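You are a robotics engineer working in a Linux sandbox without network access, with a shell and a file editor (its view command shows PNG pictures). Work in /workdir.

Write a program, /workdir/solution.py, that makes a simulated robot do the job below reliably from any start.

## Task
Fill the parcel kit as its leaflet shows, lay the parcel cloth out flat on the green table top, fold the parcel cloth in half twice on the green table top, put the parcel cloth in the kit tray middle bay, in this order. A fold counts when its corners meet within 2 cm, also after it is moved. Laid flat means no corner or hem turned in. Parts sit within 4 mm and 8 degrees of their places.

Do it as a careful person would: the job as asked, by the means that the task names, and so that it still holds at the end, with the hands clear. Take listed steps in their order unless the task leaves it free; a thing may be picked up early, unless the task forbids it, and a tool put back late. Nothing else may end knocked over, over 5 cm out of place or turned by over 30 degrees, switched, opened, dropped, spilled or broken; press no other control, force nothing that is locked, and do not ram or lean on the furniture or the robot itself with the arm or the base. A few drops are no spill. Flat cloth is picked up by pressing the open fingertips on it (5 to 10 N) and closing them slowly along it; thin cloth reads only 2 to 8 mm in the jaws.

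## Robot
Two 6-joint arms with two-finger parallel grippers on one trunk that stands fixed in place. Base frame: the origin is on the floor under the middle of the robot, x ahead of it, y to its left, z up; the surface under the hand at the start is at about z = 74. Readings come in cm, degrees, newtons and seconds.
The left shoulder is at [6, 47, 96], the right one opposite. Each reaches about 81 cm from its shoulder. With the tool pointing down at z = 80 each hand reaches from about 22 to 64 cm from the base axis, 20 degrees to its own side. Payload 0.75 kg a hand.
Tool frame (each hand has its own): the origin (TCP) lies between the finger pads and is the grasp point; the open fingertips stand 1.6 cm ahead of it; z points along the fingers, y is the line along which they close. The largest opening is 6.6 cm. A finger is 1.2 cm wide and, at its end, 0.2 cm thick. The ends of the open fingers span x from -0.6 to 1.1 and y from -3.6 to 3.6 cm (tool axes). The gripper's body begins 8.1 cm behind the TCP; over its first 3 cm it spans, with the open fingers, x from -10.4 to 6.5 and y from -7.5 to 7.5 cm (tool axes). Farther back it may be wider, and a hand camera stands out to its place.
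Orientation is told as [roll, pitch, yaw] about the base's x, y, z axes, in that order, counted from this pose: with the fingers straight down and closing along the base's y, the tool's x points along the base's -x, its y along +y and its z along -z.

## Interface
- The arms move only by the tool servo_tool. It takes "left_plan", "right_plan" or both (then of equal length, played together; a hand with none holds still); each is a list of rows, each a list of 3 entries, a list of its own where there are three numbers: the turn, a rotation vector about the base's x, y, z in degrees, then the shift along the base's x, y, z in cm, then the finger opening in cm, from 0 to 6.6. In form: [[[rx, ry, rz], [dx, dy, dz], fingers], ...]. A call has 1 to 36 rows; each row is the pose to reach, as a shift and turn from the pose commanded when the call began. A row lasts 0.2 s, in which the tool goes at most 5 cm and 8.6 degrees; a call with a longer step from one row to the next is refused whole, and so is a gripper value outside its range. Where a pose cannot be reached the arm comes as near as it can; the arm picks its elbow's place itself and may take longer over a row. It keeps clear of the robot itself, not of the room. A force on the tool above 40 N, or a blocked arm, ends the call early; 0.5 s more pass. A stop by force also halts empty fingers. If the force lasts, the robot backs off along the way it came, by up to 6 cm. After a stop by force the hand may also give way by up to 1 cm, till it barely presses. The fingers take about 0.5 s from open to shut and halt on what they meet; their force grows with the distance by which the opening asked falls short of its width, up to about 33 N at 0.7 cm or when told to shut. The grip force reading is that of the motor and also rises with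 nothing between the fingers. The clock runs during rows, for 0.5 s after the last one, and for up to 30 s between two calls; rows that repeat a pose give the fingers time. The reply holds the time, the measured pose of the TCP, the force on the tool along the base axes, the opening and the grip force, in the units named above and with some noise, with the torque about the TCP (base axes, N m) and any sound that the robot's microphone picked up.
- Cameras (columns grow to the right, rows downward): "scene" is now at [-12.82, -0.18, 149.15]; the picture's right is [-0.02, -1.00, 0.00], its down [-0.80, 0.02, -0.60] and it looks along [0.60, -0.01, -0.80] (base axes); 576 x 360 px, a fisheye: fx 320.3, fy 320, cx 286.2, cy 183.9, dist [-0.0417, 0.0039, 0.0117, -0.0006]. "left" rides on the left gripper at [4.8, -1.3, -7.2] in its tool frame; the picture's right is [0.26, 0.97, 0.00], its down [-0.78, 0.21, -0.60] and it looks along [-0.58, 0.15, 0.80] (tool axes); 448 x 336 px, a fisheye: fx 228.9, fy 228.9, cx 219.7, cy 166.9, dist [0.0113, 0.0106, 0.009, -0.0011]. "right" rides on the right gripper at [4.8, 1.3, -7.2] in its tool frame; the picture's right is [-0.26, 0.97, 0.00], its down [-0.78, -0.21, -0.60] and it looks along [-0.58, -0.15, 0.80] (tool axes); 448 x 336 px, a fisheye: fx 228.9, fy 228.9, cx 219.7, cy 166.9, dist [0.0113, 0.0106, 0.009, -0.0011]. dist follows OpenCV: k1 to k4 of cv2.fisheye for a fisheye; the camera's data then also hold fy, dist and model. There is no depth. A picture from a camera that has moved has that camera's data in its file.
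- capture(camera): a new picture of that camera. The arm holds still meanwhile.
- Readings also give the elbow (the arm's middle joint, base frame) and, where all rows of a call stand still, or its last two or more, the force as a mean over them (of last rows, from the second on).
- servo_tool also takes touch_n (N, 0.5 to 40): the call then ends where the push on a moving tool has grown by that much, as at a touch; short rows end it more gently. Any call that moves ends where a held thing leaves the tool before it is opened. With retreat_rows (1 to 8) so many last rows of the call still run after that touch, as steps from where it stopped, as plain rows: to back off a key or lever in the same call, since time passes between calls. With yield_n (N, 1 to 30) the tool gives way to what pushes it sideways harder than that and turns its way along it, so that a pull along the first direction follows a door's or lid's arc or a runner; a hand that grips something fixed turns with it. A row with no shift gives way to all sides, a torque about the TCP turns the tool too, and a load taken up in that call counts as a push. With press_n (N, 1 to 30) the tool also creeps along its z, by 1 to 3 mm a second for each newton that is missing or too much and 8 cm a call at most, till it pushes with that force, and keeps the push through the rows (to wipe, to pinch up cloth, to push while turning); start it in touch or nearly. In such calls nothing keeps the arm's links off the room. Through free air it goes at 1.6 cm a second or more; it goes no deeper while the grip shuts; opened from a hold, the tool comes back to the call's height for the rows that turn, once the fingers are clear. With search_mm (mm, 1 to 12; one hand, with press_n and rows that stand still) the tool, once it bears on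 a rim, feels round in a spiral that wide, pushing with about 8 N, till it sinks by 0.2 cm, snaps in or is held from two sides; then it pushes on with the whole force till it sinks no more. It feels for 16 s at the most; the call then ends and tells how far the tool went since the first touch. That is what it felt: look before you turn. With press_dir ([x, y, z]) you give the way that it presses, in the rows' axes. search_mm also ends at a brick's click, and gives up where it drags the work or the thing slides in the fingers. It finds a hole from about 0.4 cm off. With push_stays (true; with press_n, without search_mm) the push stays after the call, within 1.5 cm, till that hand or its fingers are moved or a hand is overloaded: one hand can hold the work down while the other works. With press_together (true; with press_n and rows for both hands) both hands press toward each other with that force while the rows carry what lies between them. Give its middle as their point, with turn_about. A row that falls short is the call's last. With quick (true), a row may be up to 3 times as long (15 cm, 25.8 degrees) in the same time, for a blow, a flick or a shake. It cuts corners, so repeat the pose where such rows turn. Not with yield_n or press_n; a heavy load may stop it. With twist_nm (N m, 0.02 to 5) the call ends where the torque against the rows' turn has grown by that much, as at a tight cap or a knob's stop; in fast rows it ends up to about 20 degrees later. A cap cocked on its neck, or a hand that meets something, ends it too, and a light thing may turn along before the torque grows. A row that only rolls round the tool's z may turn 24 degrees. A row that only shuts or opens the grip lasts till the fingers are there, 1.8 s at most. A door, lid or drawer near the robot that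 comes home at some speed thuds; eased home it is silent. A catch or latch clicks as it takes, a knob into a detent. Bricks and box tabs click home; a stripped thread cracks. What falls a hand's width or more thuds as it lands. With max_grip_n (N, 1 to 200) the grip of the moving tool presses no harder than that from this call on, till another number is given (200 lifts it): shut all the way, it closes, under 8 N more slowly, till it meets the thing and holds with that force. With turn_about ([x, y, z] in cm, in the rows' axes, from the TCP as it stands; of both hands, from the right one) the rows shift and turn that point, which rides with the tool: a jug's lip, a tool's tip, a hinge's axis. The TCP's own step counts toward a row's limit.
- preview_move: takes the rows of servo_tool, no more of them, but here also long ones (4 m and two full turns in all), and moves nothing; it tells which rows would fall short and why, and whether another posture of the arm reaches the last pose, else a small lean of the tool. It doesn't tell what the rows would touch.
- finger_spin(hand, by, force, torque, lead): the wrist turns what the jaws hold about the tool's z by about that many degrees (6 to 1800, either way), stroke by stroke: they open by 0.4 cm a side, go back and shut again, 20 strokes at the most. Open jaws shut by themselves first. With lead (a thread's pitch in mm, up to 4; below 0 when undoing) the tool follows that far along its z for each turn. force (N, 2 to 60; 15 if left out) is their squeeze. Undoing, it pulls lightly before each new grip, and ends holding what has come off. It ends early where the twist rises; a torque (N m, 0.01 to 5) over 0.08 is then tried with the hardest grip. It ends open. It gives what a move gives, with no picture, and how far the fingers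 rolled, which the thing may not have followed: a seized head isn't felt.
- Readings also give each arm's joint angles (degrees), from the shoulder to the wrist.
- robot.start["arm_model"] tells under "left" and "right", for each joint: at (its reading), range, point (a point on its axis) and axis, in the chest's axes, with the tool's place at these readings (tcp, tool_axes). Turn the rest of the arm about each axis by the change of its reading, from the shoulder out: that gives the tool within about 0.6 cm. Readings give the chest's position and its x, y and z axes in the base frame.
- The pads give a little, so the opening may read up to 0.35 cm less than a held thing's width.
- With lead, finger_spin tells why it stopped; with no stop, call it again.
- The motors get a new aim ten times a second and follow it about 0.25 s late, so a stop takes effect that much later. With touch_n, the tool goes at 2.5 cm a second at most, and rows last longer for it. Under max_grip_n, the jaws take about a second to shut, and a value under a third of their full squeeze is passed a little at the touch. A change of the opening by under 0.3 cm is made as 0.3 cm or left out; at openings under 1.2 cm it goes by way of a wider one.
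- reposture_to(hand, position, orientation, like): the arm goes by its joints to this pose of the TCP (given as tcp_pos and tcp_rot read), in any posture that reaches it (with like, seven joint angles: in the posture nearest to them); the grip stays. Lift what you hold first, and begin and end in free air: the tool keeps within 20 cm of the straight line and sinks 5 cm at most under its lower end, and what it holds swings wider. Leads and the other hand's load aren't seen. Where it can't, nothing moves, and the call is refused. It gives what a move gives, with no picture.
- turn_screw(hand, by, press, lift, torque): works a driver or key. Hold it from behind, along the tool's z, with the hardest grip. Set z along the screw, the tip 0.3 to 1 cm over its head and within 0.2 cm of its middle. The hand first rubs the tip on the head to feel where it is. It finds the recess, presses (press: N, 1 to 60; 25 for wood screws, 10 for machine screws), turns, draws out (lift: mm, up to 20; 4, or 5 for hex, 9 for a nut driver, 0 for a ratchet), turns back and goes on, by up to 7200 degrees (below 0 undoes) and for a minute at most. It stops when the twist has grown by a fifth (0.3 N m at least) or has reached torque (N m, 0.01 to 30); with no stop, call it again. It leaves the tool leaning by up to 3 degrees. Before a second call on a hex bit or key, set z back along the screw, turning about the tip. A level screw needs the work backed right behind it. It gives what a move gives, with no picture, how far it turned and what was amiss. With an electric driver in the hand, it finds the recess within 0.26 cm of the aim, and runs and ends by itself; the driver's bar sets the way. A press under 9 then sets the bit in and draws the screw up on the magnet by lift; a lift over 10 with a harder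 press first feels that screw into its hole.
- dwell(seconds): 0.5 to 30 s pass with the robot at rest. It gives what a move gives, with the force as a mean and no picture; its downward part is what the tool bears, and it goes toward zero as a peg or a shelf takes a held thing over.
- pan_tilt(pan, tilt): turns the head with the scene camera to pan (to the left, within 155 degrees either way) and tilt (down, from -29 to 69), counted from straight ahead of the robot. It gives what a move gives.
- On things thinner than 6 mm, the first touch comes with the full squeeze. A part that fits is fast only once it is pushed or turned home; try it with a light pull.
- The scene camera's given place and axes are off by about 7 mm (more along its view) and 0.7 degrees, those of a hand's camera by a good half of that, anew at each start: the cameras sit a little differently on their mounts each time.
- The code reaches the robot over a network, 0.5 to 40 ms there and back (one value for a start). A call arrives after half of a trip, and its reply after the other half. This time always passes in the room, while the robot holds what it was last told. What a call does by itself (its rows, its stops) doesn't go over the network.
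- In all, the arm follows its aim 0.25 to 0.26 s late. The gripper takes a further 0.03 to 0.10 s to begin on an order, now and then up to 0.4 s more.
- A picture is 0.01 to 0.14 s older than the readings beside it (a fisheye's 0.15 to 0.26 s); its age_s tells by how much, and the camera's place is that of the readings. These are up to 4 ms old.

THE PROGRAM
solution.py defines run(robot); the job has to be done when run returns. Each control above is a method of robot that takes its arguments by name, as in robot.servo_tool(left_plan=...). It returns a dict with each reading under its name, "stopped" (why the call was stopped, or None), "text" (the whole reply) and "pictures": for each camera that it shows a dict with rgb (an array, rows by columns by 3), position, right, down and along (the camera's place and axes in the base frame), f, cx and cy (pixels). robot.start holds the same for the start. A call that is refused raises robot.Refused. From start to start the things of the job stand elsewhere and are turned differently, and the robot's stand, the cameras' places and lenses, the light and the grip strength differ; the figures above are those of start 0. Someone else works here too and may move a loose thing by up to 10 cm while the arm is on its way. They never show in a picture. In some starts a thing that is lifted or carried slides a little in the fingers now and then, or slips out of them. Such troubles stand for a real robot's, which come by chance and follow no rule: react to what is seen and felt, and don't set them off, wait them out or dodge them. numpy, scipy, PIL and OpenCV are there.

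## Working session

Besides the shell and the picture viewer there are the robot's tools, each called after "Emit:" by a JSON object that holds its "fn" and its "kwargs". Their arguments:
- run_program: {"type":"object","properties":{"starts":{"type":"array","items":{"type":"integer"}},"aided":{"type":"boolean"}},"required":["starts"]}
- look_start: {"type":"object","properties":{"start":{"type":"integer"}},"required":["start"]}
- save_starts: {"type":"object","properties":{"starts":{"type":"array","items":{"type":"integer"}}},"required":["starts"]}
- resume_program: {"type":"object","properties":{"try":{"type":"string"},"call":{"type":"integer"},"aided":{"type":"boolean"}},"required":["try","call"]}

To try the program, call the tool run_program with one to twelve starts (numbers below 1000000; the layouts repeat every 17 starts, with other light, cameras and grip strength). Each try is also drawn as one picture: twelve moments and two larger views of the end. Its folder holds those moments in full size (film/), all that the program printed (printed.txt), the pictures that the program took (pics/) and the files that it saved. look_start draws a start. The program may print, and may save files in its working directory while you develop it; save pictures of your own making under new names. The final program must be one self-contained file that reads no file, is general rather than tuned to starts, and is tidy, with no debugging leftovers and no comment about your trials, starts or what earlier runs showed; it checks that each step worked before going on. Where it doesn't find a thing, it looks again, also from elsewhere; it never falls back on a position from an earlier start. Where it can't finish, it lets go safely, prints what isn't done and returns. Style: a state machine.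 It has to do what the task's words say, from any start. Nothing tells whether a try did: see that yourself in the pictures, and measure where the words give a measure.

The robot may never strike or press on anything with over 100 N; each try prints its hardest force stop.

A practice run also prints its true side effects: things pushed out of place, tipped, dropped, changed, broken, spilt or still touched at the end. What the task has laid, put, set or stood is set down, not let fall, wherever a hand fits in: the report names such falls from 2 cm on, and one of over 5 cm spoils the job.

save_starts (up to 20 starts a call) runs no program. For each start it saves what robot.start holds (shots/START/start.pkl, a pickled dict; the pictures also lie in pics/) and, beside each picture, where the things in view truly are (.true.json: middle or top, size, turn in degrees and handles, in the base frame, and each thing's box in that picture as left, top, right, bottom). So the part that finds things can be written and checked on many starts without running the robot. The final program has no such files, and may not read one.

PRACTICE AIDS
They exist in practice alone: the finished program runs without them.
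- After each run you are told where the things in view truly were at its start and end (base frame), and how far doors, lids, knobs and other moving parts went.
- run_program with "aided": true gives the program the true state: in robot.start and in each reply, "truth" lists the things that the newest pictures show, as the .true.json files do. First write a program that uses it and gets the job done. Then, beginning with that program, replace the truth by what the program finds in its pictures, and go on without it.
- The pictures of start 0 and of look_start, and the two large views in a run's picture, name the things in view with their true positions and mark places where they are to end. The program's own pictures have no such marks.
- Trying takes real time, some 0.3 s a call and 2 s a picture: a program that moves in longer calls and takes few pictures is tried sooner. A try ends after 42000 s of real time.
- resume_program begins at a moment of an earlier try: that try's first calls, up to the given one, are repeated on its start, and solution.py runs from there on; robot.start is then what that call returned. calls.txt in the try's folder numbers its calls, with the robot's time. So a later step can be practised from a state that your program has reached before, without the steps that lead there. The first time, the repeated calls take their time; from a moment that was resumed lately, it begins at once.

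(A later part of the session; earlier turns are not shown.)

```bash
cd /workdir; for s in 54 61; do echo == $s; grep -n -v '^ *$' runs/016_start$s/log.txt | awk '/STATE seat/{f=1} f{print} /STATE set/{if(f) exit}' | cut -c1-260 | head -48; done; ls runs/016_start54/dbg | head -40
```

```text
== 54
69:[51 116] STATE seat CHECKPOINT 51 23.68 2.68 115.60
70:[52 116] inspect black foam block ((48 0.48 [ 0.02 -0.02  0.03] [-0.22 -0.36  0.28]) (49 0.51 [-0.01 -0.03  0.04] [-0.48 -1.6   0.03]))
71:[52 116]    held False mine-true [ 0.01 -0.03 -0.17] true [28.9, 5.1, 91.2] yaw -68.0 tilt 1
72:[52 116] vantage [0 7 6] 1.49 16.06
73:[55 126] inspect black foam block ((42 0.44 [ 0.09  0.   -0.03] [-0.34  0.14  0.51]) (50 0.51 [ 0.04 -0.01 -0.01] [-0.85 -1.01 -0.14]))
74:[55 126]    held False mine-true [-0.23 -0.12  0.  ] true [34.0, -28.4, 88.1] yaw 90.0 tilt 0
75:[55 126] host 180 0.90 [-0.   -0.11 -0.02] [ 0.17 -0.06 -0.29] mine-true [-0.31 -0.16  0.  ] true [34.0, -48.0, 75.5] yaw -90.0 tilt 0
76:[57 132] lower [-0.05 -0.02 -0.03] [-1.6 -0.2  1.7] 3.72
77:[59 137] lower [0.07 0.07 0.58] [-6.7 -1.3  8.3] 3.84
78:[59 137] vantage [0 7 6] 1.05 15.73
79:[61 141] inspect black foam block ((13 0.13 [0.03 0.01 0.  ] [-0.21  0.02  0.29]) (49 0.53 [ 0.42 -0.04 -0.09] [-0.05 -6.25  0.2 ]))
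80:[61 141]    held True mine-true [-0.07 -0.17 -0.05] true [34.0, -28.6, 88.3] yaw 90.0 tilt 6
81:[61 141] host 152 0.92 [-0.03  0.14  0.  ] [ 0.28 -0.08  0.26] mine-true [-0.21 -0.37  0.  ] true [33.9, -47.9, 75.5] yaw -90.0 tilt 0
82:[63 147] lower [0.01 0.01 0.08] [-3.1 -0.4  2.6] 3.82
83:[65 151] lower [ 0.07 -0.02  0.09] [-7.4 -2.3  2.3] 3.82
84:[66 151] inspect black foam block ((43 0.47 [0.14 0.05 0.08] [-0.44  0.03  0.11]) (46 0.50 [0.15 0.02 0.1 ] [-1.39  0.27 -0.85]))
85:[66 151]    held False mine-true [-0.24 -0.11  0.06] true [33.8, -35.4, 78.0] yaw 90.0 tilt 0
86:[66 151] vantage [0 7 6] 1.08 15.50
87:[68 156] inspect black foam block ((48 0.52 [ 0.09  0.06 -0.02] [-0.42  0.4   0.21]) (52 0.58 [ 0.16  0.06 -0.08] [-0.57  2.28  0.29]))
88:[68 156]    held False mine-true [-0.15 -0.11  0.09] true [34.0, -28.5, 88.0] yaw 91.0 tilt 0
89:[68 156] host 146 0.93 [-0.1   0.07 -0.  ] [ 0.17 -0.05  0.03] mine-true [-0.14 -0.33  0.  ] true [33.8, -47.8, 75.5] yaw -90.0 tilt 0
90:[70 162] lower [ 0.1   0.02 -0.04] [-2.   0.1  2.7] 3.82
91:[72 166] lower [-0.06  0.08  0.15] [-8.4 -2.   2.7] 3.82
92:[73 166] inspect black foam block ((36 0.39 [-0.04  0.08  0.28] [-0.66 -1.5   0.34]) (49 0.52 [-0.34 -0.02  0.76] [ 0.94 -7.18  0.49]))
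93:[73 166]    held True mine-true [-0.14 -0.26 -0.29] true [33.7, -35.3, 77.6] yaw 90.0 tilt 5
94:[73 166] vantage [-4 -4  6] 1.15 15.34
95:[75 170] inspect black foam block ((52 0.53 [ 0.02  0.01 -0.09] [-0.15  0.52  0.12]) (61 0.66 [ 0.18  0.01 -0.22] [-3.47  0.76 -3.48]))
96:[75 170]    held False mine-true [-0.25 -0.2  -0.2 ] true [29.9, -39.3, 88.3] yaw 90.0 tilt 3
97:[75 170] host 141 0.92 [-0.02  0.26  0.  ] [-0.06 -0.2   0.61] mine-true [-0.33 -0.47  0.  ] true [33.9, -47.6, 75.5] yaw -89.0 tilt 0
98:[77 175] lower [-0.05 -0.09 -0.05] [-6.2 -1.6  2.5] 3.82
99:[79 180] lower [0.02 0.11 0.2 ] [-9.7 -1.2  4.7] 3.82
100:[80 180] inspect black foam block ((42 0.45 [-0.11  0.07  0.17] [-0.27 -1.22  0.18]) (57 0.59 [-0.27  0.05  0.47] [-2.05 -6.23 -2.53]))
101:[80 180]    held True mine-true [-0.17 -0.06  0.01] true [33.6, -34.9, 77.7] yaw 90.0 tilt 6
102:[80 180] RETRY the black foam block does not go in
103:[80 180] STATE recover CHECKPOINT 80 23.44 -34.87 179.80
104:[83 186] slab kit tray 128 0.44 P(33.31 -47.55 77.10|x 1.0|z 0.001 -0.006 1.000)
105:[83 186] slab pink foam block 172 0.78 P(33.22 17.09 78.24|x 2.2|z -0.001 -0.001 1.000)
106:[83 186] did recover min 13.06
107:[83 186] STATE set down CHECKPOINT 83 23.44 -58.51 186.10
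== 61
70:[52 117] STATE seat CHECKPOINT 52 24.17 5.42 116.60
71:[53 117] inspect black foam block ((45 0.44 [ 0.02 -0.01 -0.06] [0.05 0.2  0.14]) (50 0.49 [-0.02 -0.02 -0.04] [ 0.11 -0.96  0.01]))
72:[53 117]    held False mine-true [-0.25  0.19 -0.1 ] true [29.3, 4.8, 91.1] yaw -90.0 tilt 0
73:[53 117] vantage [0 7 6] 1.46 16.05
74:[56 126] inspect black foam block ((48 0.47 [-0.11  0.02  0.17] [-0.28 -0.87  0.21]) (58 0.56 [-0.37 -0.05  0.45] [ 0.14 -5.69 -0.38]))
75:[56 126]    held False mine-true [-0.2   0.22  0.27] true [34.1, -18.4, 87.1] yaw 90.0 tilt 6
76:[56 126] host 180 0.91 [ 0.17 -0.07 -0.01] [ 0.26  0.06 -0.21] mine-true [-0.2   0.11  0.  ] true [34.0, -38.0, 75.5] yaw -90.0 tilt 0
77:[62 136] lower [ 0.19  0.   -0.01] [ 1.3 -0.1  2.2] 3.81
78:[64 140] lower [-0.02 -0.06  0.45] [-9.  -4.4  9. ] 3.93
79:[64 140] vantage [0 7 6] 1.04 15.58
80:[66 145] inspect black foam block ((19 0.19 [ 0.15  0.07 -0.01] [-0.3   0.15  0.41]) (49 0.53 [ 0.46 -0.01 -0.26] [ 0.39 -7.52  0.41]))
81:[66 145]    held True mine-true [-0.06  0.16 -0.13] true [33.9, -18.8, 88.7] yaw 90.0 tilt 6
82:[66 145] host 151 0.92 [-0.18  0.15 -0.03] [0.42 0.1  0.21] mine-true [ 0.17 -0.07  0.  ] true [33.8, -37.9, 75.5] yaw -90.0 tilt 0
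83:[71 153] lower [ 0.06 -0.03  0.12] [0.3 1.  1.6] 3.93
84:[73 158] lower [0.06 0.13 0.44] [-10.4  -3.8   4.2] 3.93
85:[73 158] vantage [-4 -4  6] 1.08 15.42
86:[75 162] inspect black foam block ((41 0.44 [-0.09  0.12  0.28] [-0.81 -1.48  0.53]) (49 0.53 [-0.17  0.07  0.66] [-0.64 -5.21  0.14]))
87:[75 162]    held False mine-true [-0.23  0.17  0.4 ] true [29.8, -29.3, 86.9] yaw 90.0 tilt 6
88:[75 162] host 146 0.92 [-0.19  0.11  0.02] [0.14 0.03 0.64] mine-true [ 0.09 -0.02  0.  ] true [33.7, -37.8, 75.5] yaw -89.0 tilt 0
89:[78 168] lower [-0.09 -0.15 -0.11] [-8.7 -4.1  1.8] 3.93
90:[80 172] lower [-0.02  0.01 -0.08] [-11.2  -4.8   2.2] 3.93
91:[81 172] inspect black foam block ((42 0.45 [-0.08  0.09  0.29] [-0.45 -1.56  0.32]) (53 0.56 [-0.39  0.02  0.76] [ 1.23 -7.37  1.03]))
92:[81 172]    held False mine-true [-0.24  0.14  0.36] true [33.5, -25.3, 77.4] yaw 91.0 tilt 4
93:[81 172] vantage [-4 -4  6] 1.09 15.41
94:[83 176] inspect black foam block ((20 0.21 [-0.04  0.02  0.18] [-0.42 -0.46  0.17]) (55 0.56 [-0.76  0.01  1.09] [  0.24 -10.84   0.13]))
95:[83 176]    held True mine-true [-0.06  0.13 -0.12] true [29.7, -29.5, 86.9] yaw 91.0 tilt 9
96:[83 176] host 146 0.92 [0.03 0.1  0.01] [ 0.19 -0.07  0.11] mine-true [-0.1  -0.01  0.  ] true [33.7, -37.7, 75.5] yaw -89.0 tilt 0
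97:[88 185] lower [-0.02  0.05  0.21] [-11.4  -5.3   3.3] 3.93
98:[90 189] lower [0.02 0.01 0.06] [-13.5  -4.9   3.7] 3.93
99:[91 189] inspect black foam block ((53 0.54 [0.02 0.02 0.  ] [-0.12 -0.02 -0.02]) (59 0.60 [-0.02  0.    0.01] [-0.09 -0.57 -0.36]))
100:[91 189]    held False mine-true [-0.09  0.09 -0.13] true [33.4, -25.1, 78.2] yaw 91.0 tilt 1
101:[91 189] RETRY the black foam block does not go in
102:[91 189] STATE recover CHECKPOINT 91 23.89 -25.05 189.10
103:[94 195] slab kit tray 137 0.47 P(33.29 -37.49 77.11|x 0.9|z -0.003 -0.006 1.000)
104:[94 195] slab pink foam block 163 0.74 P(39.61 27.84 78.59|x 15.4|z 0.008 -0.003 1.000)
105:[94 195] did recover min 12.61
106:[94 195] STATE set down CHECKPOINT 94 23.89 -58.82 195.20
0004_scene.jpg
0037_spot.jpg
0041_inspect.jpg
0043_inspect.jpg
0046_pass.jpg
0052_inspect.jpg
0055_host.jpg
0055_inspect.jpg
0061_host.jpg
0061_inspect.jpg
0066_inspect.jpg
0068_host.jpg
0068_inspect.jpg
0073_inspect.jpg
0075_host.jpg
0075_inspect.jpg
0080_inspect.jpg
0083_recover.jpg
0084_recover.jpg
0085_recover.jpg
0086_recover.jpg
0087_recover.jpg
0088_recover.jpg
0089_recover.jpg
0095_v-scene.jpg
0097_v-left.jpg
0098_v-right.jpg
0099_top.jpg
0099_v-scene.jpg
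0102_v-left.jpg
0103_v-right.jpg
0109_pinched-left.jpg
0110_pinched-right.jpg
0124_landing-left.jpg
0125_landing-right.jpg
0126_landing-scene.jpg
0134_v-left.jpg
0135_v-right.jpg
0136_v-scene.jpg
0138_v-left.jpg
```

```bash
cd /workdir; cat src/z_job.py; cat dev/dbg.py
```

```text
# ---------------------------------------------------------------- the job

class Job:
    """The state machine. Each state gives the name of the next one."""

    PATIENCE = {"kit": 20, "cloth": 46}

    def __init__(self, robot):
        self.rig = Rig(robot)
        self.finder = Finder(self.rig)
        self.kit = Kit(self.rig, self.finder)
        self.cloth = Cloth(self.rig, self.finder)
        self.calibrated = False
        self.views = []

    @property
    def carrier(self):
        return next((arm for arm in self.rig.arms[::-1] if arm.load), None)

    @property
    def progress(self):
        return sum(slot.thing is not None for slot in self.kit.slots) + self.cloth.stage

    def wake(self):
        rig = self.rig
        rig.call("pan_tilt", pan=-3, tilt=52)
        rig.must({arm: arm.line(arm.tcp, pose(pos(arm.tcp) * (0, 1, 0) + (28, 0, 106), DOWN)) for arm in rig.arms})
        rig.park(*rig.arms)
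        return "calibrate"

    def calibrate(self):
        self.finder.overview()
        snap('scene', self.finder.scene)  # DBG
        self.views = self.finder.calibrate()
        self.calibrated = True
        return "survey"

    def survey(self):
        self.finder.look_around(self.views)
        for t in self.finder.parts: log(t.shape.name, t.T, dbg.truth(t) if t.T is not None else '')  # DBG
        self.views = []
        return "take"

    def take(self):
        return self.kit.take() if self.kit.slot else "inspect"

    def pass_on(self):
        self.kit.pass_block()
        return "seat"

    def set_down(self):
        self.kit.set_down(self.carrier)
        return "take"

    def seat(self):
        self.kit.seat()
        return "take"

    def inspect(self):
        return self.cloth.inspect()

    def spread(self):
        return self.cloth.spread()

    def fetch(self):
        return self.cloth.fetch()

    def fold(self):
        return self.cloth.fold()

    def stow(self):
        return self.cloth.stow()

    def check(self):
        return self.cloth.check()

    def regain(self):
        """Lays down whatever of the cloth the hands still hold."""
        self.cloth.put_down()
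        return "inspect"

    def recover(self):
        """Frees the hands, looks at everything anew, and goes back to the step that is due."""
        rig, finder, kit = self.rig, self.finder, self.kit
        for arm in rig.arms[::-1]:
            if arm.load and not holds(arm, arm.load.shape):
                if rig.other(arm).load is None:
                    arm.load.T = arm.tcp @ arm.held
                    finder.lose(arm.load)
                arm.load = None
        if rig.left.load and rig.right.load:
            kit.let_go(rig.left, OPEN, 8)
        for arm in rig.arms:
            if not arm.load and arm.grip < 1:
                rig.fingers({arm: OPEN})
            rig.rise(arm)
        if not self.calibrated:
            rig.park(*rig.arms)
            return "calibrate"
        if not self.carrier:
            kit.check_slot()
        rig.park(*rig.arms)
        tray = finder.tray.T
        finder.refresh(finder.overview())
        snap('recover', finder.scene)  # DBG
        if not self.carrier:
            finder.look_around([finder.scene], (False, True), finder.trace)
            return "take"
        moved = norm(pos(finder.tray.T) - pos(tray)) > 1
        return "seat" if moved and self.carrier is rig.right and self.carrier.load.standing else "set down"

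    def give_up(self):
        """Puts down what the hands hold, and tells what is left to do."""
        left = [f"the {slot.shape.name} is not in its place" for slot in self.kit.slots if not slot.thing]
        print("Not done:", "; ".join(left + list(Cloth.DUTIES[self.cloth.stage:])))
        for arm in self.rig.arms[::-1]:
            if arm.load:
                self.kit.abandon(arm)
        if not self.kit.slot:
            self.cloth.put_down()
        return "finish"

    def finish(self):
        for arm in self.rig.arms:
            self.rig.rise(arm)
        self.rig.park(*self.rig.arms)
        return "done"

    STATES = {"wake": wake, "calibrate": calibrate, "survey": survey, "take": take, "pass on": pass_on,
              "set down": set_down, "seat": seat, "recover": recover, "inspect": inspect, "spread": spread,
              "fetch": fetch, "fold": fold, "stow": stow, "check": check, "regain": regain,
              "give up": give_up, "finish": finish}

    def run(self, state="wake"):
        best, idle = self.progress, 0
        while state != "done":
            dbg.mark(self, state, globals())  # DBG
            try:
                state = self.STATES[state](self)
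            except Retry as problem:
                print(f"{state}: {problem}")
                log('RETRY', problem)  # DBG
                state = {"give up": "finish", "finish": "done"}.get(state, "recover" if self.kit.slot else "regain")
            best, idle = max(best, self.progress), 0 if self.progress > best else idle + 1
            if idle >= self.PATIENCE["kit" if self.kit.slot else "cloth"] and state not in ("finish", "done"):
                state = "give up"


def run(robot):
    if (again := dbg.resumed(robot, globals())): return again[0].run(again[1])  # DBG
    Job(robot).run()
import numpy as np, pickle, cv2, time, os
from PIL import Image
np.set_printoptions(suppress=True,linewidth=220,precision=2)
QUIET=[False]; ECHO=[False]; STATE={'t':0,'n':0}
def fmt(a):
    if isinstance(a,np.ndarray) and a.shape==(4,4):
        return 'P(%.2f %.2f %.2f|x %.1f|z %.3f %.3f %.3f)'%(*a[:3,3],np.degrees(np.arctan2(a[1,0],a[0,0])),*a[:3,2])
    if isinstance(a,(float,np.floating)): return '%.2f'%a
    if isinstance(a,(list,tuple)): return '('+' '.join(fmt(x) for x in a)+')'
    return str(a)
def log(*a):
    s='[%d %.0f] '%(STATE['n'],STATE['t'])+' '.join(fmt(x) for x in a)
    if ECHO[0]: print(s)
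    elif not QUIET[0]:
        with open('log.txt','a') as f: f.write(s+'\n')
def keep(name,obj):
    if ECHO[0] or QUIET[0]: return
    os.makedirs('keep',exist_ok=True)
    pickle.dump(obj,open('keep/%s.pkl'%name,'wb'))
def overlay(view,items=(),z=1):
    im=view.rgb.copy(); im[view.hidden>0]=im[view.hidden>0]//2+np.uint8([0,0,50])
    im=cv2.resize(im,None,fx=z,fy=z,interpolation=cv2.INTER_CUBIC)
    for k,it in enumerate(items):
        P=it[0].edges(it[1],view.eye)[0] if isinstance(it,tuple) else np.reshape(it,(-1,3))
        for u in (view.pixel(P)+.5)*z-.5: cv2.circle(im,(int(round(u[0])),int(round(u[1]))),1 if isinstance(it,tuple) else 2,[(0,255,255),(255,255,0),(255,0,255)][k%3],-1)
    return im
def snap(name,view,items=()):
    if ECHO[0] or QUIET[0]: return
    os.makedirs('dbg',exist_ok=True)
    im=view if isinstance(view,np.ndarray) else overlay(view,items,2)
    Image.fromarray(im).save('dbg/%04d_%s.jpg'%(STATE['n'],name.replace(' ','_')),quality=90)
def truth(thing):
    """the true entry nearest to a thing's supposed middle, as text"""
    try:
        T=thing.T;m=thing.middle if hasattr(thing.shape,'length') else T[:3,3]-T[:3,2]*thing.shape.half[2]
        t=min((t for t in STATE['truth'] if t['name']==thing.shape.name),key=lambda t:np.linalg.norm(t['centre']-m))
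        return 'mine-true %s true %s yaw %s tilt %s'%((m-t['centre']).round(2),t['centre'],t.get('yaw'),t.get('tilt'))
    except Exception as e: return ''
def _shared(G): return {k:v for k,v in G.items() if k in ('TRAY','BLACK','PINK','REEL','BOTTLE','CANDLE','WAX','SEAL','LEAFLET')}
def checkpoint(job,state,G):
    if ECHO[0] or QUIET[0]: return
    ids={id(v):k for k,v in _shared(G).items()};ids[id(job.rig.robot)]='robot'
    class P(pickle.Pickler):
        def persistent_id(s,o):
            if isinstance(o,type) and G.get(o.__name__) is o: return 'class '+o.__name__
            return ids.get(id(o))
        def reducer_override(s,o):
            if type(o).__name__=='View': return (object.__new__,(type(o),),dict(o.__dict__,maps=None))
            return NotImplemented
    os.makedirs('keep',exist_ok=True)
    P(open('keep/ck%04d.pkl'%STATE['n'],'wb'),2).dump((job,state,dict(STATE)))
def restore(path,robot,G):
    class U(pickle.Unpickler):
        def persistent_load(s,k): return robot if k=='robot' else G[k[6:]] if k.startswith('class ') else G[k]
    job,state,st=U(open(path,'rb')).load();STATE.update(st)
    return job,state
def resumed(robot,G):
    """(job,state) if this run is a resume; dev/resume.json maps 'time' of the moment to a checkpoint"""
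    import glob,json
    if robot.start.get('time',0)<1: return None
    best=None
    for d in open('/workdir/dev/resume.txt').read().split():
        for l in open(f'/workdir/runs/{d}/log.txt'):
            if ' CHECKPOINT ' in l:
                w=l.split();k=w.index('CHECKPOINT');miss=abs(float(w[k+2])-robot.start['left_tcp_pos'][0])+abs(float(w[k+3])-robot.start['right_tcp_pos'][1])+abs(float(w[k+4])-robot.start['time'])/20
                if best is None or miss<=best[0]: best=(miss,f'/workdir/runs/{d}/keep/ck%04d.pkl'%int(w[k+1]))
    job,state=restore(best[1],robot,G);log('resumed',best)
    return job,state
def mark(job,state,G):
    log('STATE',state,'CHECKPOINT',STATE['n'],job.rig.left.fk(job.rig.left.q)[0,3],job.rig.right.fk(job.rig.right.q)[1,3],float(STATE['t']))
    checkpoint(job,state,G)
# ---- cloth
V={}; BIAS=[np.eye(4)]
def tc():
    return next((t for t in STATE.get('truth') or [] if t['name']=='parcel cloth'),None)
def own():
    t=tc(); return None if not t or 'own_corners' not in t else np.array(t['own_corners'])@BIAS[0][:3,:3].T+BIAS[0][:3,3]
def view(c,v,name='v'):
    if ECHO[0] or QUIET[0]: return
    name+='-'+(v.arm.name if v.arm else 'scene'); snap(name,v.rgb)
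    if V.get('keep'): keep('view%04d_%s'%(STATE['n'],name),dict(rgb=v.rgb,lens=v.lens,frame=v.frame,hidden=v.hidden,reference=v.reference,arm=v.arm and v.arm.name,truth=STATE.get('truth') or [],tcps=[b.tcp for b in c.rig.arms],bias=BIAS[0],tray=c.rig.things[0].T,leaflet=c.rig.things[3].T))
def status(name):
    C=own()
    if C is not None:
        D=np.linalg.norm(C[:,None]-C,axis=-1)
        log('TRUE',name,C.round(2).tolist(),'open',tc()['lies_open'],'top',tc()['top_z'],'d01 %.1f d32 %.1f d03 %.1f d12 %.1f max %.1f'%(D[0,1],D[3,2],D[0,3],D[1,2],D.max()))
def shots(c,name):
    if not V.get('shots'): return
    for a in [a for a in c.rig.arms if a.tcp[0,3]>18 and abs(a.tcp[1,3])<56][:2]+[None]*(name!='pinched'): view(c,c.rig.picture(a),name)
    status(name); log('widths',[a.width for a in c.rig.arms],[a.tcp[:3,3] for a in c.rig.arms])
def crease(c,across):
    C=own()
    if C is None: return ''
    out=[]
    for a,b in (c.rig.arms,c.rig.arms[::-1]):
        p,q=[x.tcp[:3,:3]@(.25,0,1.6)+x.tcp[:3,3] for x in (a,b)]; d=(C-p)@across; near=np.linalg.norm(C-p,axis=1)<np.linalg.norm(C-q,axis=1)
        out.append(d[near].round(2).tolist())
    return 'true offsets %s'%out
def outline(c,vs):
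    status('look')
    if ECHO[0] or QUIET[0]: return
    o=c.outline; m=o.middle; H=27; st=H/195; g=np.arange(H,-H,-st)[:390]; P=np.stack(np.meshgrid(g+m[0],g+m[1],[74.15],indexing='ij'),-1)[:,:,0]; acc=0;w=0
    for v in vs:
        k=v.sees(P)*(1/np.linalg.norm(P-v.eye,axis=-1))**8; u=v.pixel(P).astype(np.float32); acc=acc+k[...,None]*cv2.remap(v.rgb,u[...,0],u[...,1],cv2.INTER_LINEAR); w=w+k
    im=np.ascontiguousarray(np.uint8(acc/(w[...,None]+1e-40))); U=lambda p:(int(round((m[1]+H-p[1])/st)),int(round((m[0]+H-p[0])/st)))
    for p,s in zip(o.rim,o.sure): cv2.circle(im,U(p),0,(0,0,255) if s else (255,0,255))
    for k,p in enumerate(own() if own() is not None else []): cv2.circle(im,U(p),2,(255,0,0),-1); cv2.putText(im,str(k),U(p-(2,0,0)),0,.4,(255,0,0),1)
    for k in o.corners()[:6]:
        a=np.radians(k.inward); cv2.line(im,U(k.point),U(k.point+2.3*np.array([np.cos(a),np.sin(a),0])),(0,255,255),1); cv2.putText(im,'%d'%(100*k.score),U(k.point+(1,0,0)),0,.45,(255,255,0),1)
    cv2.putText(im,'%.0f %.0f'%tuple(m[:2]),(300,385),0,.45,(255,255,255),1); snap('top',im)
def behind(corner,folds,share):
    """the true verdict, where there is one"""
    C=own()
    if C is None or not V.get('true behind'): return share
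    near=C[np.argsort(np.linalg.norm(C[:,:2]-corner[:2],axis=1))[:2*folds]]
    low=near[:,2].min()<75.6; log('true behind',low,near[:,2]); return float(low)
```

```bash
cd /workdir; cat dev/s3.out; grep -n "squeeze" src/*.py | head; cat dev/strat.py
```

```text
src/b_vision.py:214:    width, squeeze, give = 5.2, 7, 2.2
src/b_vision.py:357:    squeeze, give = 14, 0.6
src/f_kit.py:273:        self.rig.fingers({arm: 0}, thing.shape.squeeze)
from prim import *
import itertools, multiprocessing as mp, time
rng = np.random.default_rng()
def N(sd): return np.r_[rng.normal(0, sd, 2), 0]
class Ear:
    def __init__(e, tip, along, across, angle, margins):
        e.tip, e.along, e.across = tip * (1, 1, 0), along, across; e.start = e.tip + margins[0] * along + margins[1] * across
        e.way = np.cos(np.radians(angle)) * along + np.sin(np.radians(angle)) * across
    def at(e, d): return e.start + d * e.way
def T(way, lean=np.zeros(3), heel=0): return rv(lean) @ tool(hd(way), 0, heel + rng.normal(0, .5))
def ears(s, tips, along, P):
    across = unit((tips[0] - tips[1]) * (1, 1, 0)); along = np.cross(across, Z) * np.sign(np.cross(across, Z) @ along)
    return {h: Ear(t, along, a, ang, m) for h, t, a, ang, m in zip(s.hands, tips, (-across, across), P['ang'], P['m']) if ang is not None}
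def wipe(s, es, depth=4.3, heel=1.5, F=6, z=.7, w=6.6):
    for h, e in es.items(): s.jump(h, e.at(depth) + 4.5 * Z, T(e.way, heel=heel), 0.05)
    press(s, {h: (h.p, None) for h in es}, F, z); s.move({h: (h.p - w / 2 * e.way, None, w) for h, e in es.items()}, vw=6); rise(s, es, 5); s.wait(.1); away(s)
def cached(s, name, make):
    import os; f = '/tmp/state_%s_%d_%d.npy' % (name, s.nx, s.tag)
    if not os.path.exists(f): np.save(f, make())
    return np.load(f)
def once(s, short):
    "once folded by a simulated crease-lift, length along x, crease at +y"
    def make():
        for k in range(6):
            CL(s, dict(ys=(-13, 13) if short else (-15, 15), w=5., heel=35, short=short), 1); s.wait(.5); s.put(s.x.copy()); s.wait(.3)
            if score(s, 1) < .9 and s.tangles() == 0: break
        print('start', s.tag, short, k, score(s, 1)); x = s.x.copy(); x[:, :2] -= (x.max(0) + x.min(0))[:2] / 2; return x @ rz(90).T
    return cached(s, 'once%d' % short, make)
def start(s, layers, short=False):
    "cloth with its length along x; gives the corner ids (held end left/right, tail left/right) or -1 for a crease end"
    if layers == 1:
        s.flat((0, 0), 0 if not short else 90)
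    else:
        s.put(once(s, short)); s.wait(.1)
def quad(s):
    "left/right tips of the +x end and of the -x end (outline)"
    x = s.x[s.x[:, 2] < 1.5]; f = lambda d: x[(x @ d).argmax()] * (1, 1, 0)
    return np.array([f(X + Y), f(X - Y)]), np.array([f(-X + Y), f(-X - Y)])
def fan(s): c = s.c; return [round(float(v), 1) for v in (c - c.mean(0))[np.argsort(c[:, 2])][:, :2].T.ravel()]
def trail(s, p0, aw, H, P, z):
    dr = P.get('drag', 4); hl = P.get('heel', 0); R0 = {h: h.R for h in p0}; tu = P.get('bow', .09)
    for u in (1, .75, .5, .25, .1): s.move({h: (p + ((H + dr) * u - tu * H * np.sin(np.pi * u)) * aw + (H * u + .7 + z * (1 - u)) * Z, rv(hl * (1 - u) / .9 * np.cross(aw, Z)) @ R0[h]) for h, p in p0.items()}, 12)
def CL(s, P, layers, tries=0):
    start(s, layers, P.get('short', False)); tips, tail = quad(s); mid = np.vstack([tips, tail]).mean(0) + P.get('bias', 0) * X; w = P['w']; Ln = (tips - tail)[:, 0].mean(); hs = dict(zip(s.hands[::-1], P['ys']))
    p0 = {h: mid + y * Y + N(.2) for h, y in hs.items()}; pinch(s, {h: (p, T(X), w, 0 * X) for h, p in p0.items()}, P.get('F', 9), .35 * layers); s.snap('pinched ' + str([float(width(h)) for h in hs])); H = Ln / 2 - w / 2
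    if caught(s, s.R) < layers and tries < 3: return CL(s, P, layers, tries + 1)
    s.move({h: (p + (H + 3) * Z,) for h, p in p0.items()}); s.wait(.5); s.snap('hang'); c = s.c; log = ['t%d' % tries]
    trail(s, {h: p + (H + 4) * X for h, p in p0.items()}, -X, H, P, .35 * layers); s.move({h: (np.r_[h.p[:2], .7 * layers + .3],) for h in hs}, 8); s.snap('landed')
    s.move({h: (None, None, 3.) for h in hs}); s.move({h: (h.p + P.get('out', 3) * X + 2.5 * Z,) for h in hs}); rise(s, hs); s.wait(.3); away(s); s.snap('up')
    return log + [score(s, layers)]
def packet(s):
    "twice folded, tips at (-x,-y), length along x"
    if not hasattr(s, 'pk'):
        s.flat(); s.put(s.folded(s.x, 0, 0) @ rz(90).T); s.wait(.4); x = s.x.copy(); x[:, 2] = np.minimum(x[:, 2], 1.0); y = s.folded(x, 0, 0, 1.2)
        top = x[:, 0] > 2; y[top, 0] += np.clip((x[top, 0] - 2) / 8, 0, 1) * (x[top, 0] + y[top, 0]) * -1; s.put(y); s.wait(1.); s.pk = s.x.copy()
    s.put(s.pk); s.wait(.05)
def ST(s, P, layers):
    packet(s); log = [score(s, 2)]; h = s.R; tip = s.c.mean(0) * (1, 1, 0); lo, hi = s.x.min(0) * (1, 1, 0), s.x.max(0) * (1, 1, 0); mid = (lo + hi) / 2
    p = tip + np.r_[P['at'], 0] + N(.2); way = vec(P['way']); w = P['w']; draw = P.get('draw', 0) * w / 2 * way; s.snap('start')
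    pinch(s, {h: (p, T(way), w, draw)}, P.get('F', 10), 1.3, 3.5); s.snap('pinched %.2f' % width(h)); log.append(score(s, 2)); p0 = h.p * (1, 1, 0); aw = unit(mid - p0)
    H = ((s.pk - p0) @ aw).max(); s.move({h: (p0 + .4 * H * aw + .55 * H * Z,)}); s.move({h: (p0 + (H + 3) * aw + (H + 4) * Z,)}, 20); s.wait(.5); s.snap('hang'); log.append(score(s, 2))
    dr = P.get('drag', 4)
    for u in (1, .75, .5, .25, .1): s.move({h: (p0 + ((H + dr) * u - .09 * H * np.sin(np.pi * u)) * aw + (H * u + .7 + 1.3 * (1 - u)) * Z,)}, 12)
    s.snap('low'); rel = P.get('rel', 'undo')
    if rel == 'undo': press(s, {h: (p0, None)}, 6, 1.3); log.append(score(s, 2)); s.snap('landed'); s.move({h: (h.p - draw, None, w)}, vw=6)
    else: s.move({h: (p0 + rel[0] * Z,)}, 8); log.append(score(s, 2)); s.snap('landed'); s.move({h: (h.p - draw * rel[1] / w, None, rel[1])}, vw=6)
    rise(s, [h]); s.wait(.2); away(s); s.snap('up'); es = {h: Ear(tip, X, Y, 45, (0, 0))}
    return log + finish(s, es, P, 2, [])
def finish(s, es, P, layers, log):
    log.append(score(s, layers))
    for k, wp in enumerate(P.get('wipes', ())):
        wipe(s, {h: Ear(e.tip + N(.2), e.along, e.across, wp[0], wp[1]) for h, e in es.items()}, *wp[2:], z=.35 * 2 * layers); s.snap('wipe%d' % k); log.append(score(s, layers))
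    return log
def score(s, layers):
    c = s.c[:, :2]; D = np.linalg.norm(c[:, None] - c, axis=-1)
    if layers == 2: return round(float(max(D[0, 1], D[2, 3], D[0, 3], D[1, 2])), 1)
    return round(float(min(max(D[0, 1], D[2, 3]), max(D[0, 3], D[1, 2]))), 1)
def take(s, P, layers, tries=0):
    start(s, layers, P.get('short', False)); tips, tail = quad(s); es = ears(s, tips + [N(.2), N(.2)], -X, P); w = P['w']; Ln = (tips - tail)[:, 0].mean()
    pinch(s, {h: (e.at(w / 2), T(e.way, P.get('pitch', (0, 0))[0] * Y), w, w / 2 * e.way) for h, e in es.items()}, 8, .35 * layers); s.snap('pinched ' + str([float(width(h)) for h in es]))
    if (caught(s, s.R) < layers or not all(caught(s, h) for h in es)) and tries < 3: return take(s, P, layers, tries + 1)
    return es, tips, tail, w, Ln
def seen_tail(s, side):
    x = s.x[(s.x[:, 2] < 1.0)]; f = lambda d: x[(x @ d).argmax()] * (1, 1, 0) + N(.2)
    return np.array([f(side * X + Y), f(side * X - Y)])
def U(s, P, layers):
    es, tips, tail, w, Ln = take(s, P, layers); p0 = {h: h.p * (1, 1, 0) for h in es}; hem = np.mean([(e.at(w) - e.tip) @ e.along for e in es.values()]); H = Ln - hem
    dr = P.get('drag', 4.5); stops = [(-.35 * H, .5 * H), (-.6 * H, H + 3), (-.6 * H, H + .7 + P.get('up', 0)), (-.6 * H - dr - .22 * H - 1.3, .78 * H), (-.6 * H - dr - Ln / 2 - 1.5, H - Ln / 2 + .5)]
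    for k, (a, b) in enumerate(stops):
        s.move({h: (p0[h] + a * X + b * Z,) for h in es}, 20 if k < 2 else 12)
        if k == 1: s.wait(.7); s.snap('hang')
    s.snap('tail'); ts = ears(s, seen_tail(s, 1), -X, P); land = {h: e.at(w) for h, e in ts.items()}; p1 = {h: h.p.copy() for h in es}
    for u in (.72, .48, .25): s.move({h: (land[h] + Z + (p1[h] - land[h] - Z) * (u - .1 * np.sin(np.pi * u) * X) + P.get('arc', 1.5) * Z * np.sin(np.pi * u),) for h in es}, 12)
    s.snap('over'); z = .35 * 2 * layers
    if P.get('rel', 'undo') == 'undo':
        s.move({h: (land[h] + (z + 1) * Z,) for h in es}, 10); press(s, {h: (land[h], None) for h in es}, 6, z); s.snap('landed')
        s.move({h: (h.p - w / 2 * e.way, None, w) for h, e in ts.items()}, vw=6)
    else:
        s.move({h: (land[h] + (z + P['rel'][0]) * Z,) for h in es}, 10); s.snap('landed'); g = P['rel'][1]
        s.move({h: (h.p - g / 2 * e.way, None, g) for h, e in ts.items()}, vw=6)
    s.snap('opened'); rise(s, es); s.wait(.2); away(s); s.snap('up'); return finish(s, ts, P, layers, [])
def F(s, P, layers):
    es, tips, tail, w, Ln = take(s, P, layers); ts = ears(s, tail + [N(.2), N(.2)], X, P); z = .35 * 2 * layers; pa, pb = P.get('pitch', (0, 0))
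    hem = np.mean([(e.at(w) - e.tip) @ e.along for e in es.values()]); r = Ln / 2 - hem; R0 = {h: rv(-pa * Y) @ h.R for h in es}; p0 = {h: h.p * (1, 1, 0) for h in es}
    land = {h: e.at(w) + P.get('back', 0) * X for h, e in ts.items()}; spin = {h: P.get('spin', 1) * ((hd(-ts[h].way) - hd(e.way) + 90) % 180 - 90) for h, e in es.items()}
    for h in es:
        if abs(P['ang'][s.hands.index(h)] - 45) < 1: spin[h] = P.get('spin', 1) * (-90 if h is s.L else 90)
    heel = {h: P.get('heel', 0) * np.cross(e.way, Z) for h, e in ts.items()}; hu = lambda h, u: rv(heel[h] * np.clip(u * 1.3, 0, 1))
    for u in (.2, .4, .6, .8, .92):
        a = np.pi * u; s.move({h: (p0[h] + (land[h] - p0[h]) * (1 - np.cos(a)) / 2 + (z + .5 + P.get('arc', .8) * r * np.sin(a)) * Z, hu(h, u) @ rv((pa + u * (pb - pa)) * Y) @ rz(u * spin[h]) @ R0[h]) for h in es})
        if u == .6: s.snap('over')
    up, g = P.get('rel', (.3, 4)); s.move({h: (land[h] + (z + up) * Z, hu(h, 1) @ rv(pb * Y) @ rz(spin[h]) @ R0[h]) for h in es}, 8); s.snap('landed')
    s.move({h: (h.p + g / 2 * (rv(heel[h]) @ e.way) * (P.get('heel', 0) > 0), None, g) for h, e in ts.items()}); s.wait(.2); s.snap('opened'); o = P.get('out', (0, 6)); s.move({h: (h.p - o[0] * e.way + o[1] * Z,) for h, e in ts.items()}, 10); rise(s, es, 8); s.wait(.2); away(s); s.snap('up')
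    return finish(s, ts, P, layers, [])
MODELS = [dict(), dict(leg=1.7, nx=21, ny=29), dict(leg=1.1, nx=17, ny=24, shear=.02, muc=1.), dict(leg=1.5, alt=True, shear=.1, mut=.6)]
SIM = None
def job(a):
    global rng
    f, P, layers, seed = a; rng.bit_generator.state = np.random.default_rng(seed).bit_generator.state; np.random.seed(seed); s = SIM
    out = f(s, P, layers); return out, s.film, s.c
def bench(cases, models=(0, 1), reps=2, films=False):
    "cases: (f, P, layers)"
    def work(q, ms):
        global SIM
        for m in ms:
            SIM = Sim(**MODELS[m]); SIM.tag = m
            for i, c in enumerate(cases):
                for r in range(reps): q.put((i, m, r, job((*c, 100 * m + r))))
            SIM = None; jit.keep.clear(); jit.top = 0; jit.consts.clear()
    q = mp.Queue(); ps = [mp.Process(target=work, args=(q, models[k::2])) for k in (0, 1)]; [p.start() for p in ps]; t = time.time()
    res = {}
    for _ in range(len(cases) * len(models) * reps): i, m, r, o = q.get(timeout=900); res[i, m, r] = o
    for i, c in enumerate(cases): print(i, c[0].__name__, c[2], c[1], '\n   ', ' | '.join(' '.join('>'.join(map(str, res[i, m, r][0])) for r in range(reps)) for m in models))
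    print('%.0f s' % (time.time() - t)); import pickle; pickle.dump(res, open('/workdir/dev/bench.pkl', 'wb'))
def view(keys, frames=slice(None), **kw):
    import pickle; res = pickle.load(open('/workdir/dev/bench.pkl', 'rb')); ims = []; sims = {}
    for key in keys:
        s = sims.get(key[1]) or Sim(**MODELS[key[1]]); sims[key[1]] = s; o, film, c = res[key]
        centre = kw.get('centre', c.mean(0)); size = kw.get('size', (320, 220)); fr = film[frames] if isinstance(frames, slice) else [film[k] for k in frames]
        ims.append(np.hstack([s.draw(x, f'{key} {n}', centre + kw.get('off', 0), kw.get('az', 215), kw.get('el', 35), kw.get('span', 30), size) for n, x in fr]))
    w = max(i.shape[1] for i in ims); cv2.imwrite('/workdir/pics/a.png', np.vstack([np.pad(i, ((0, 0), (0, w - i.shape[1]), (0, 0))) for i in ims])[..., ::-1])
def VR(e, pitch, flip):
    "closing across the diagonal, hand leaning outward"
    shut = unit(e.across - e.along); return rv(pitch * np.cross(e.way, Z)) @ T(shut)
def V(s, P, layers, tries=0):
    start(s, layers, P.get('short', False)); tips, tail = quad(s); Q = dict(ang=P.get('ang', (45, 45)), m=((0, 0), (0, 0))); w = P['w']; d = P['d']; z = .35 * 2 * layers
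    es = ears(s, tips + [N(.2), N(.2)], -X, Q); ts = ears(s, tail + [N(.2), N(.2)], X, Q); pa, pb = P.get('pitch', (0, 0)); x0 = s.c
    pinch(s, {h: (e.at(d), VR(e, pa, 0), w, 0 * X) for h, e in es.items()}, 8, .35 * layers); s.snap('pinched ' + str([caught(s, h) for h in es]))
    if (caught(s, s.R) < layers or not all(caught(s, h) for h in es)) and tries < 3: return V(s, P, layers, tries + 1)
    p0 = {h: h.p * (1, 1, 0) for h in es}; land = {h: e.at(P.get('land', d)) for h, e in ts.items()}; r = (p0[s.R] - land[s.R])[0] / 2
    sl = {h: Slerp([0, 1], Ro.from_matrix([h.R, VR(e, pb, 1)])) for h, e in ts.items()}; t = P.get('taut', 0)
    for u in (.2, .4, .6, .8, .92):
        a = np.pi * u; s.move({h: (p0[h] + (land[h] - p0[h]) * (1 - np.cos(a)) / 2 + (z + .5 + P.get('arc', .8) * r * np.sin(a)) * Z - t * ts[h].across, sl[h](u).as_matrix()) for h in es})
        if u == .6: s.snap('over')
    up, g = P.get('rel', (.3, 4)); s.move({h: (land[h] + (z + up) * Z - t * ts[h].across, sl[h](1).as_matrix()) for h in es}, 8); s.snap('landed')
    s.move({h: (None, None, g) for h in es}); s.wait(.2); s.snap('opened'); o = P.get('out', (3, 3)); s.move({h: (h.p - o[0] * e.way + o[1] * Z,) for h, e in ts.items()}, 10); rise(s, es, 8); s.wait(.2); away(s); s.snap('up')
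    r = finish(s, ts, P, layers, []); c = s.c; off = lambda k, e: '(%.1f,%.1f)' % ((c[k] - e.tip) @ e.along, (c[k] - e.tip) @ e.across); mv = np.argsort(x0[:, 0])[2:]
    return ['t%d' % tries] + r + [''.join(off(k, ts[s.R] if layers == 2 or x0[k, 1] < 0 else ts[s.L]) for k in mv[np.argsort(x0[mv, 2 if layers == 2 else 1])])]
def gather(s, P, sx=-1):
    "abuts the end hems against the outer finger near the corners, lets go without undoing"
    h = s.R; c = s.c; x = (c[:, 0] * sx).max() * sx; y = np.median(c[:, 1]) + P.get('gy', 2.); w = 6.5; way = -sx * X; g = P.get('gw', 2.5)
    s.jump(h, (x - sx * (w / 2 - .6), y, 4.5), T(way), w); press(s, {h: (h.p, None)}, 8, .7); s.move({h: (h.p - (w - g) / 2 * way, None, g)}); s.wait(.1); s.snap('gathered'); rise(s, [h]); s.wait(.3); away(s); s.snap('left')
    return score(s, 2)
def rel(s): c = s.c; c = c[np.argsort(c[:, 2])]; return ' '.join('%.1f,%.1f' % tuple(p[:2] - c[0, :2]) for p in c[1:]).join('[]')
def GA(s, P, layers):
    r = P['f'](s, P, layers); r.append(rel(s))
    if score(s, 2) < 6: r.append(gather(s, P))
    return r
def CE(s, P, layers, tries=0):
    "crease-lift by the side edges, closing across the strip"
    start(s, layers, P.get('short', False)); tips, tail = quad(s); mid = np.vstack([tips, tail]).mean(0) + P.get('bias', 0) * X; w = P['w']; Ln = (tips - tail)[:, 0].mean(); half = (tips[0] - tips[1] + tail[0] - tail[1])[1] / 4
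    g = {s.R: (mid - (half - w / 2) * Y + N(.2), T(Y), w, w / 2 * Y), s.L: (mid + (half - 1.5) * Y + N(.2), T(X), 5., 0 * X)}; pinch(s, g, 9, .35 * layers); s.snap('pinched'); hs = list(g)
    if caught(s, s.R) < layers and tries < 3: return CE(s, P, layers, tries + 1)
    p0 = {h: h.p * (1, 1, 0) for h in hs}; H = Ln / 2 - 1; s.move({h: (p + (H + 3) * Z,) for h, p in p0.items()}); s.wait(.5); s.snap('hang')
    trail(s, {h: p + (H + 4) * X for h, p in p0.items()}, -X, H, P, .35 * layers); s.move({h: (np.r_[h.p[:2], .7 * layers + .3],) for h in hs}, 8); s.snap('landed')
    s.move({h: (None, None, 3.) for h in hs}); s.move({h: (h.p + 3 * X + 2.5 * Z,) for h in hs}); rise(s, hs); s.wait(.3); away(s); s.snap('up')
    return ['t%d' % tries, score(s, layers)]
def IDEAL(s, P, layers):
    "edge grips on both corners"
    start(s, layers, P.get('short', False)); tips, tail = quad(s); p0 = {}; land = {}
    for h, t, l, a in zip(s.hands, tips, tail, (-Y, Y)):
        p0[h] = t - 1.5 * X + 1.2 * a; land[h] = l + 1.5 * X + 1.2 * a; s.jump(h, p0[h] + 40 * Z, np.eye(3), -.7); i = np.flatnonzero((np.abs(s.x - t)[:, :2] < 2).all(1)); h.stuck = i, s.x[i] - h.tip
    r = (p0[s.R] - land[s.R])[0] / 2
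    for u in (.1, .2, .3, .4, .5, .6, .7, .8, .92, 1):
        a = np.pi * u; R = rv(-135 * u * Y); s.move({h: (p0[h] + (land[h] - p0[h]) * (1 - np.cos(a)) / 2 + (.8 * r * np.sin(a) + 1.5 * u) * Z + 40 * R @ Z, R) for h in p0}, 60)
    s.snap('landed'); away(s); s.L.w = s.R.w = 3; s.wait(.5); s.snap('up'); return [score(s, layers)]
```

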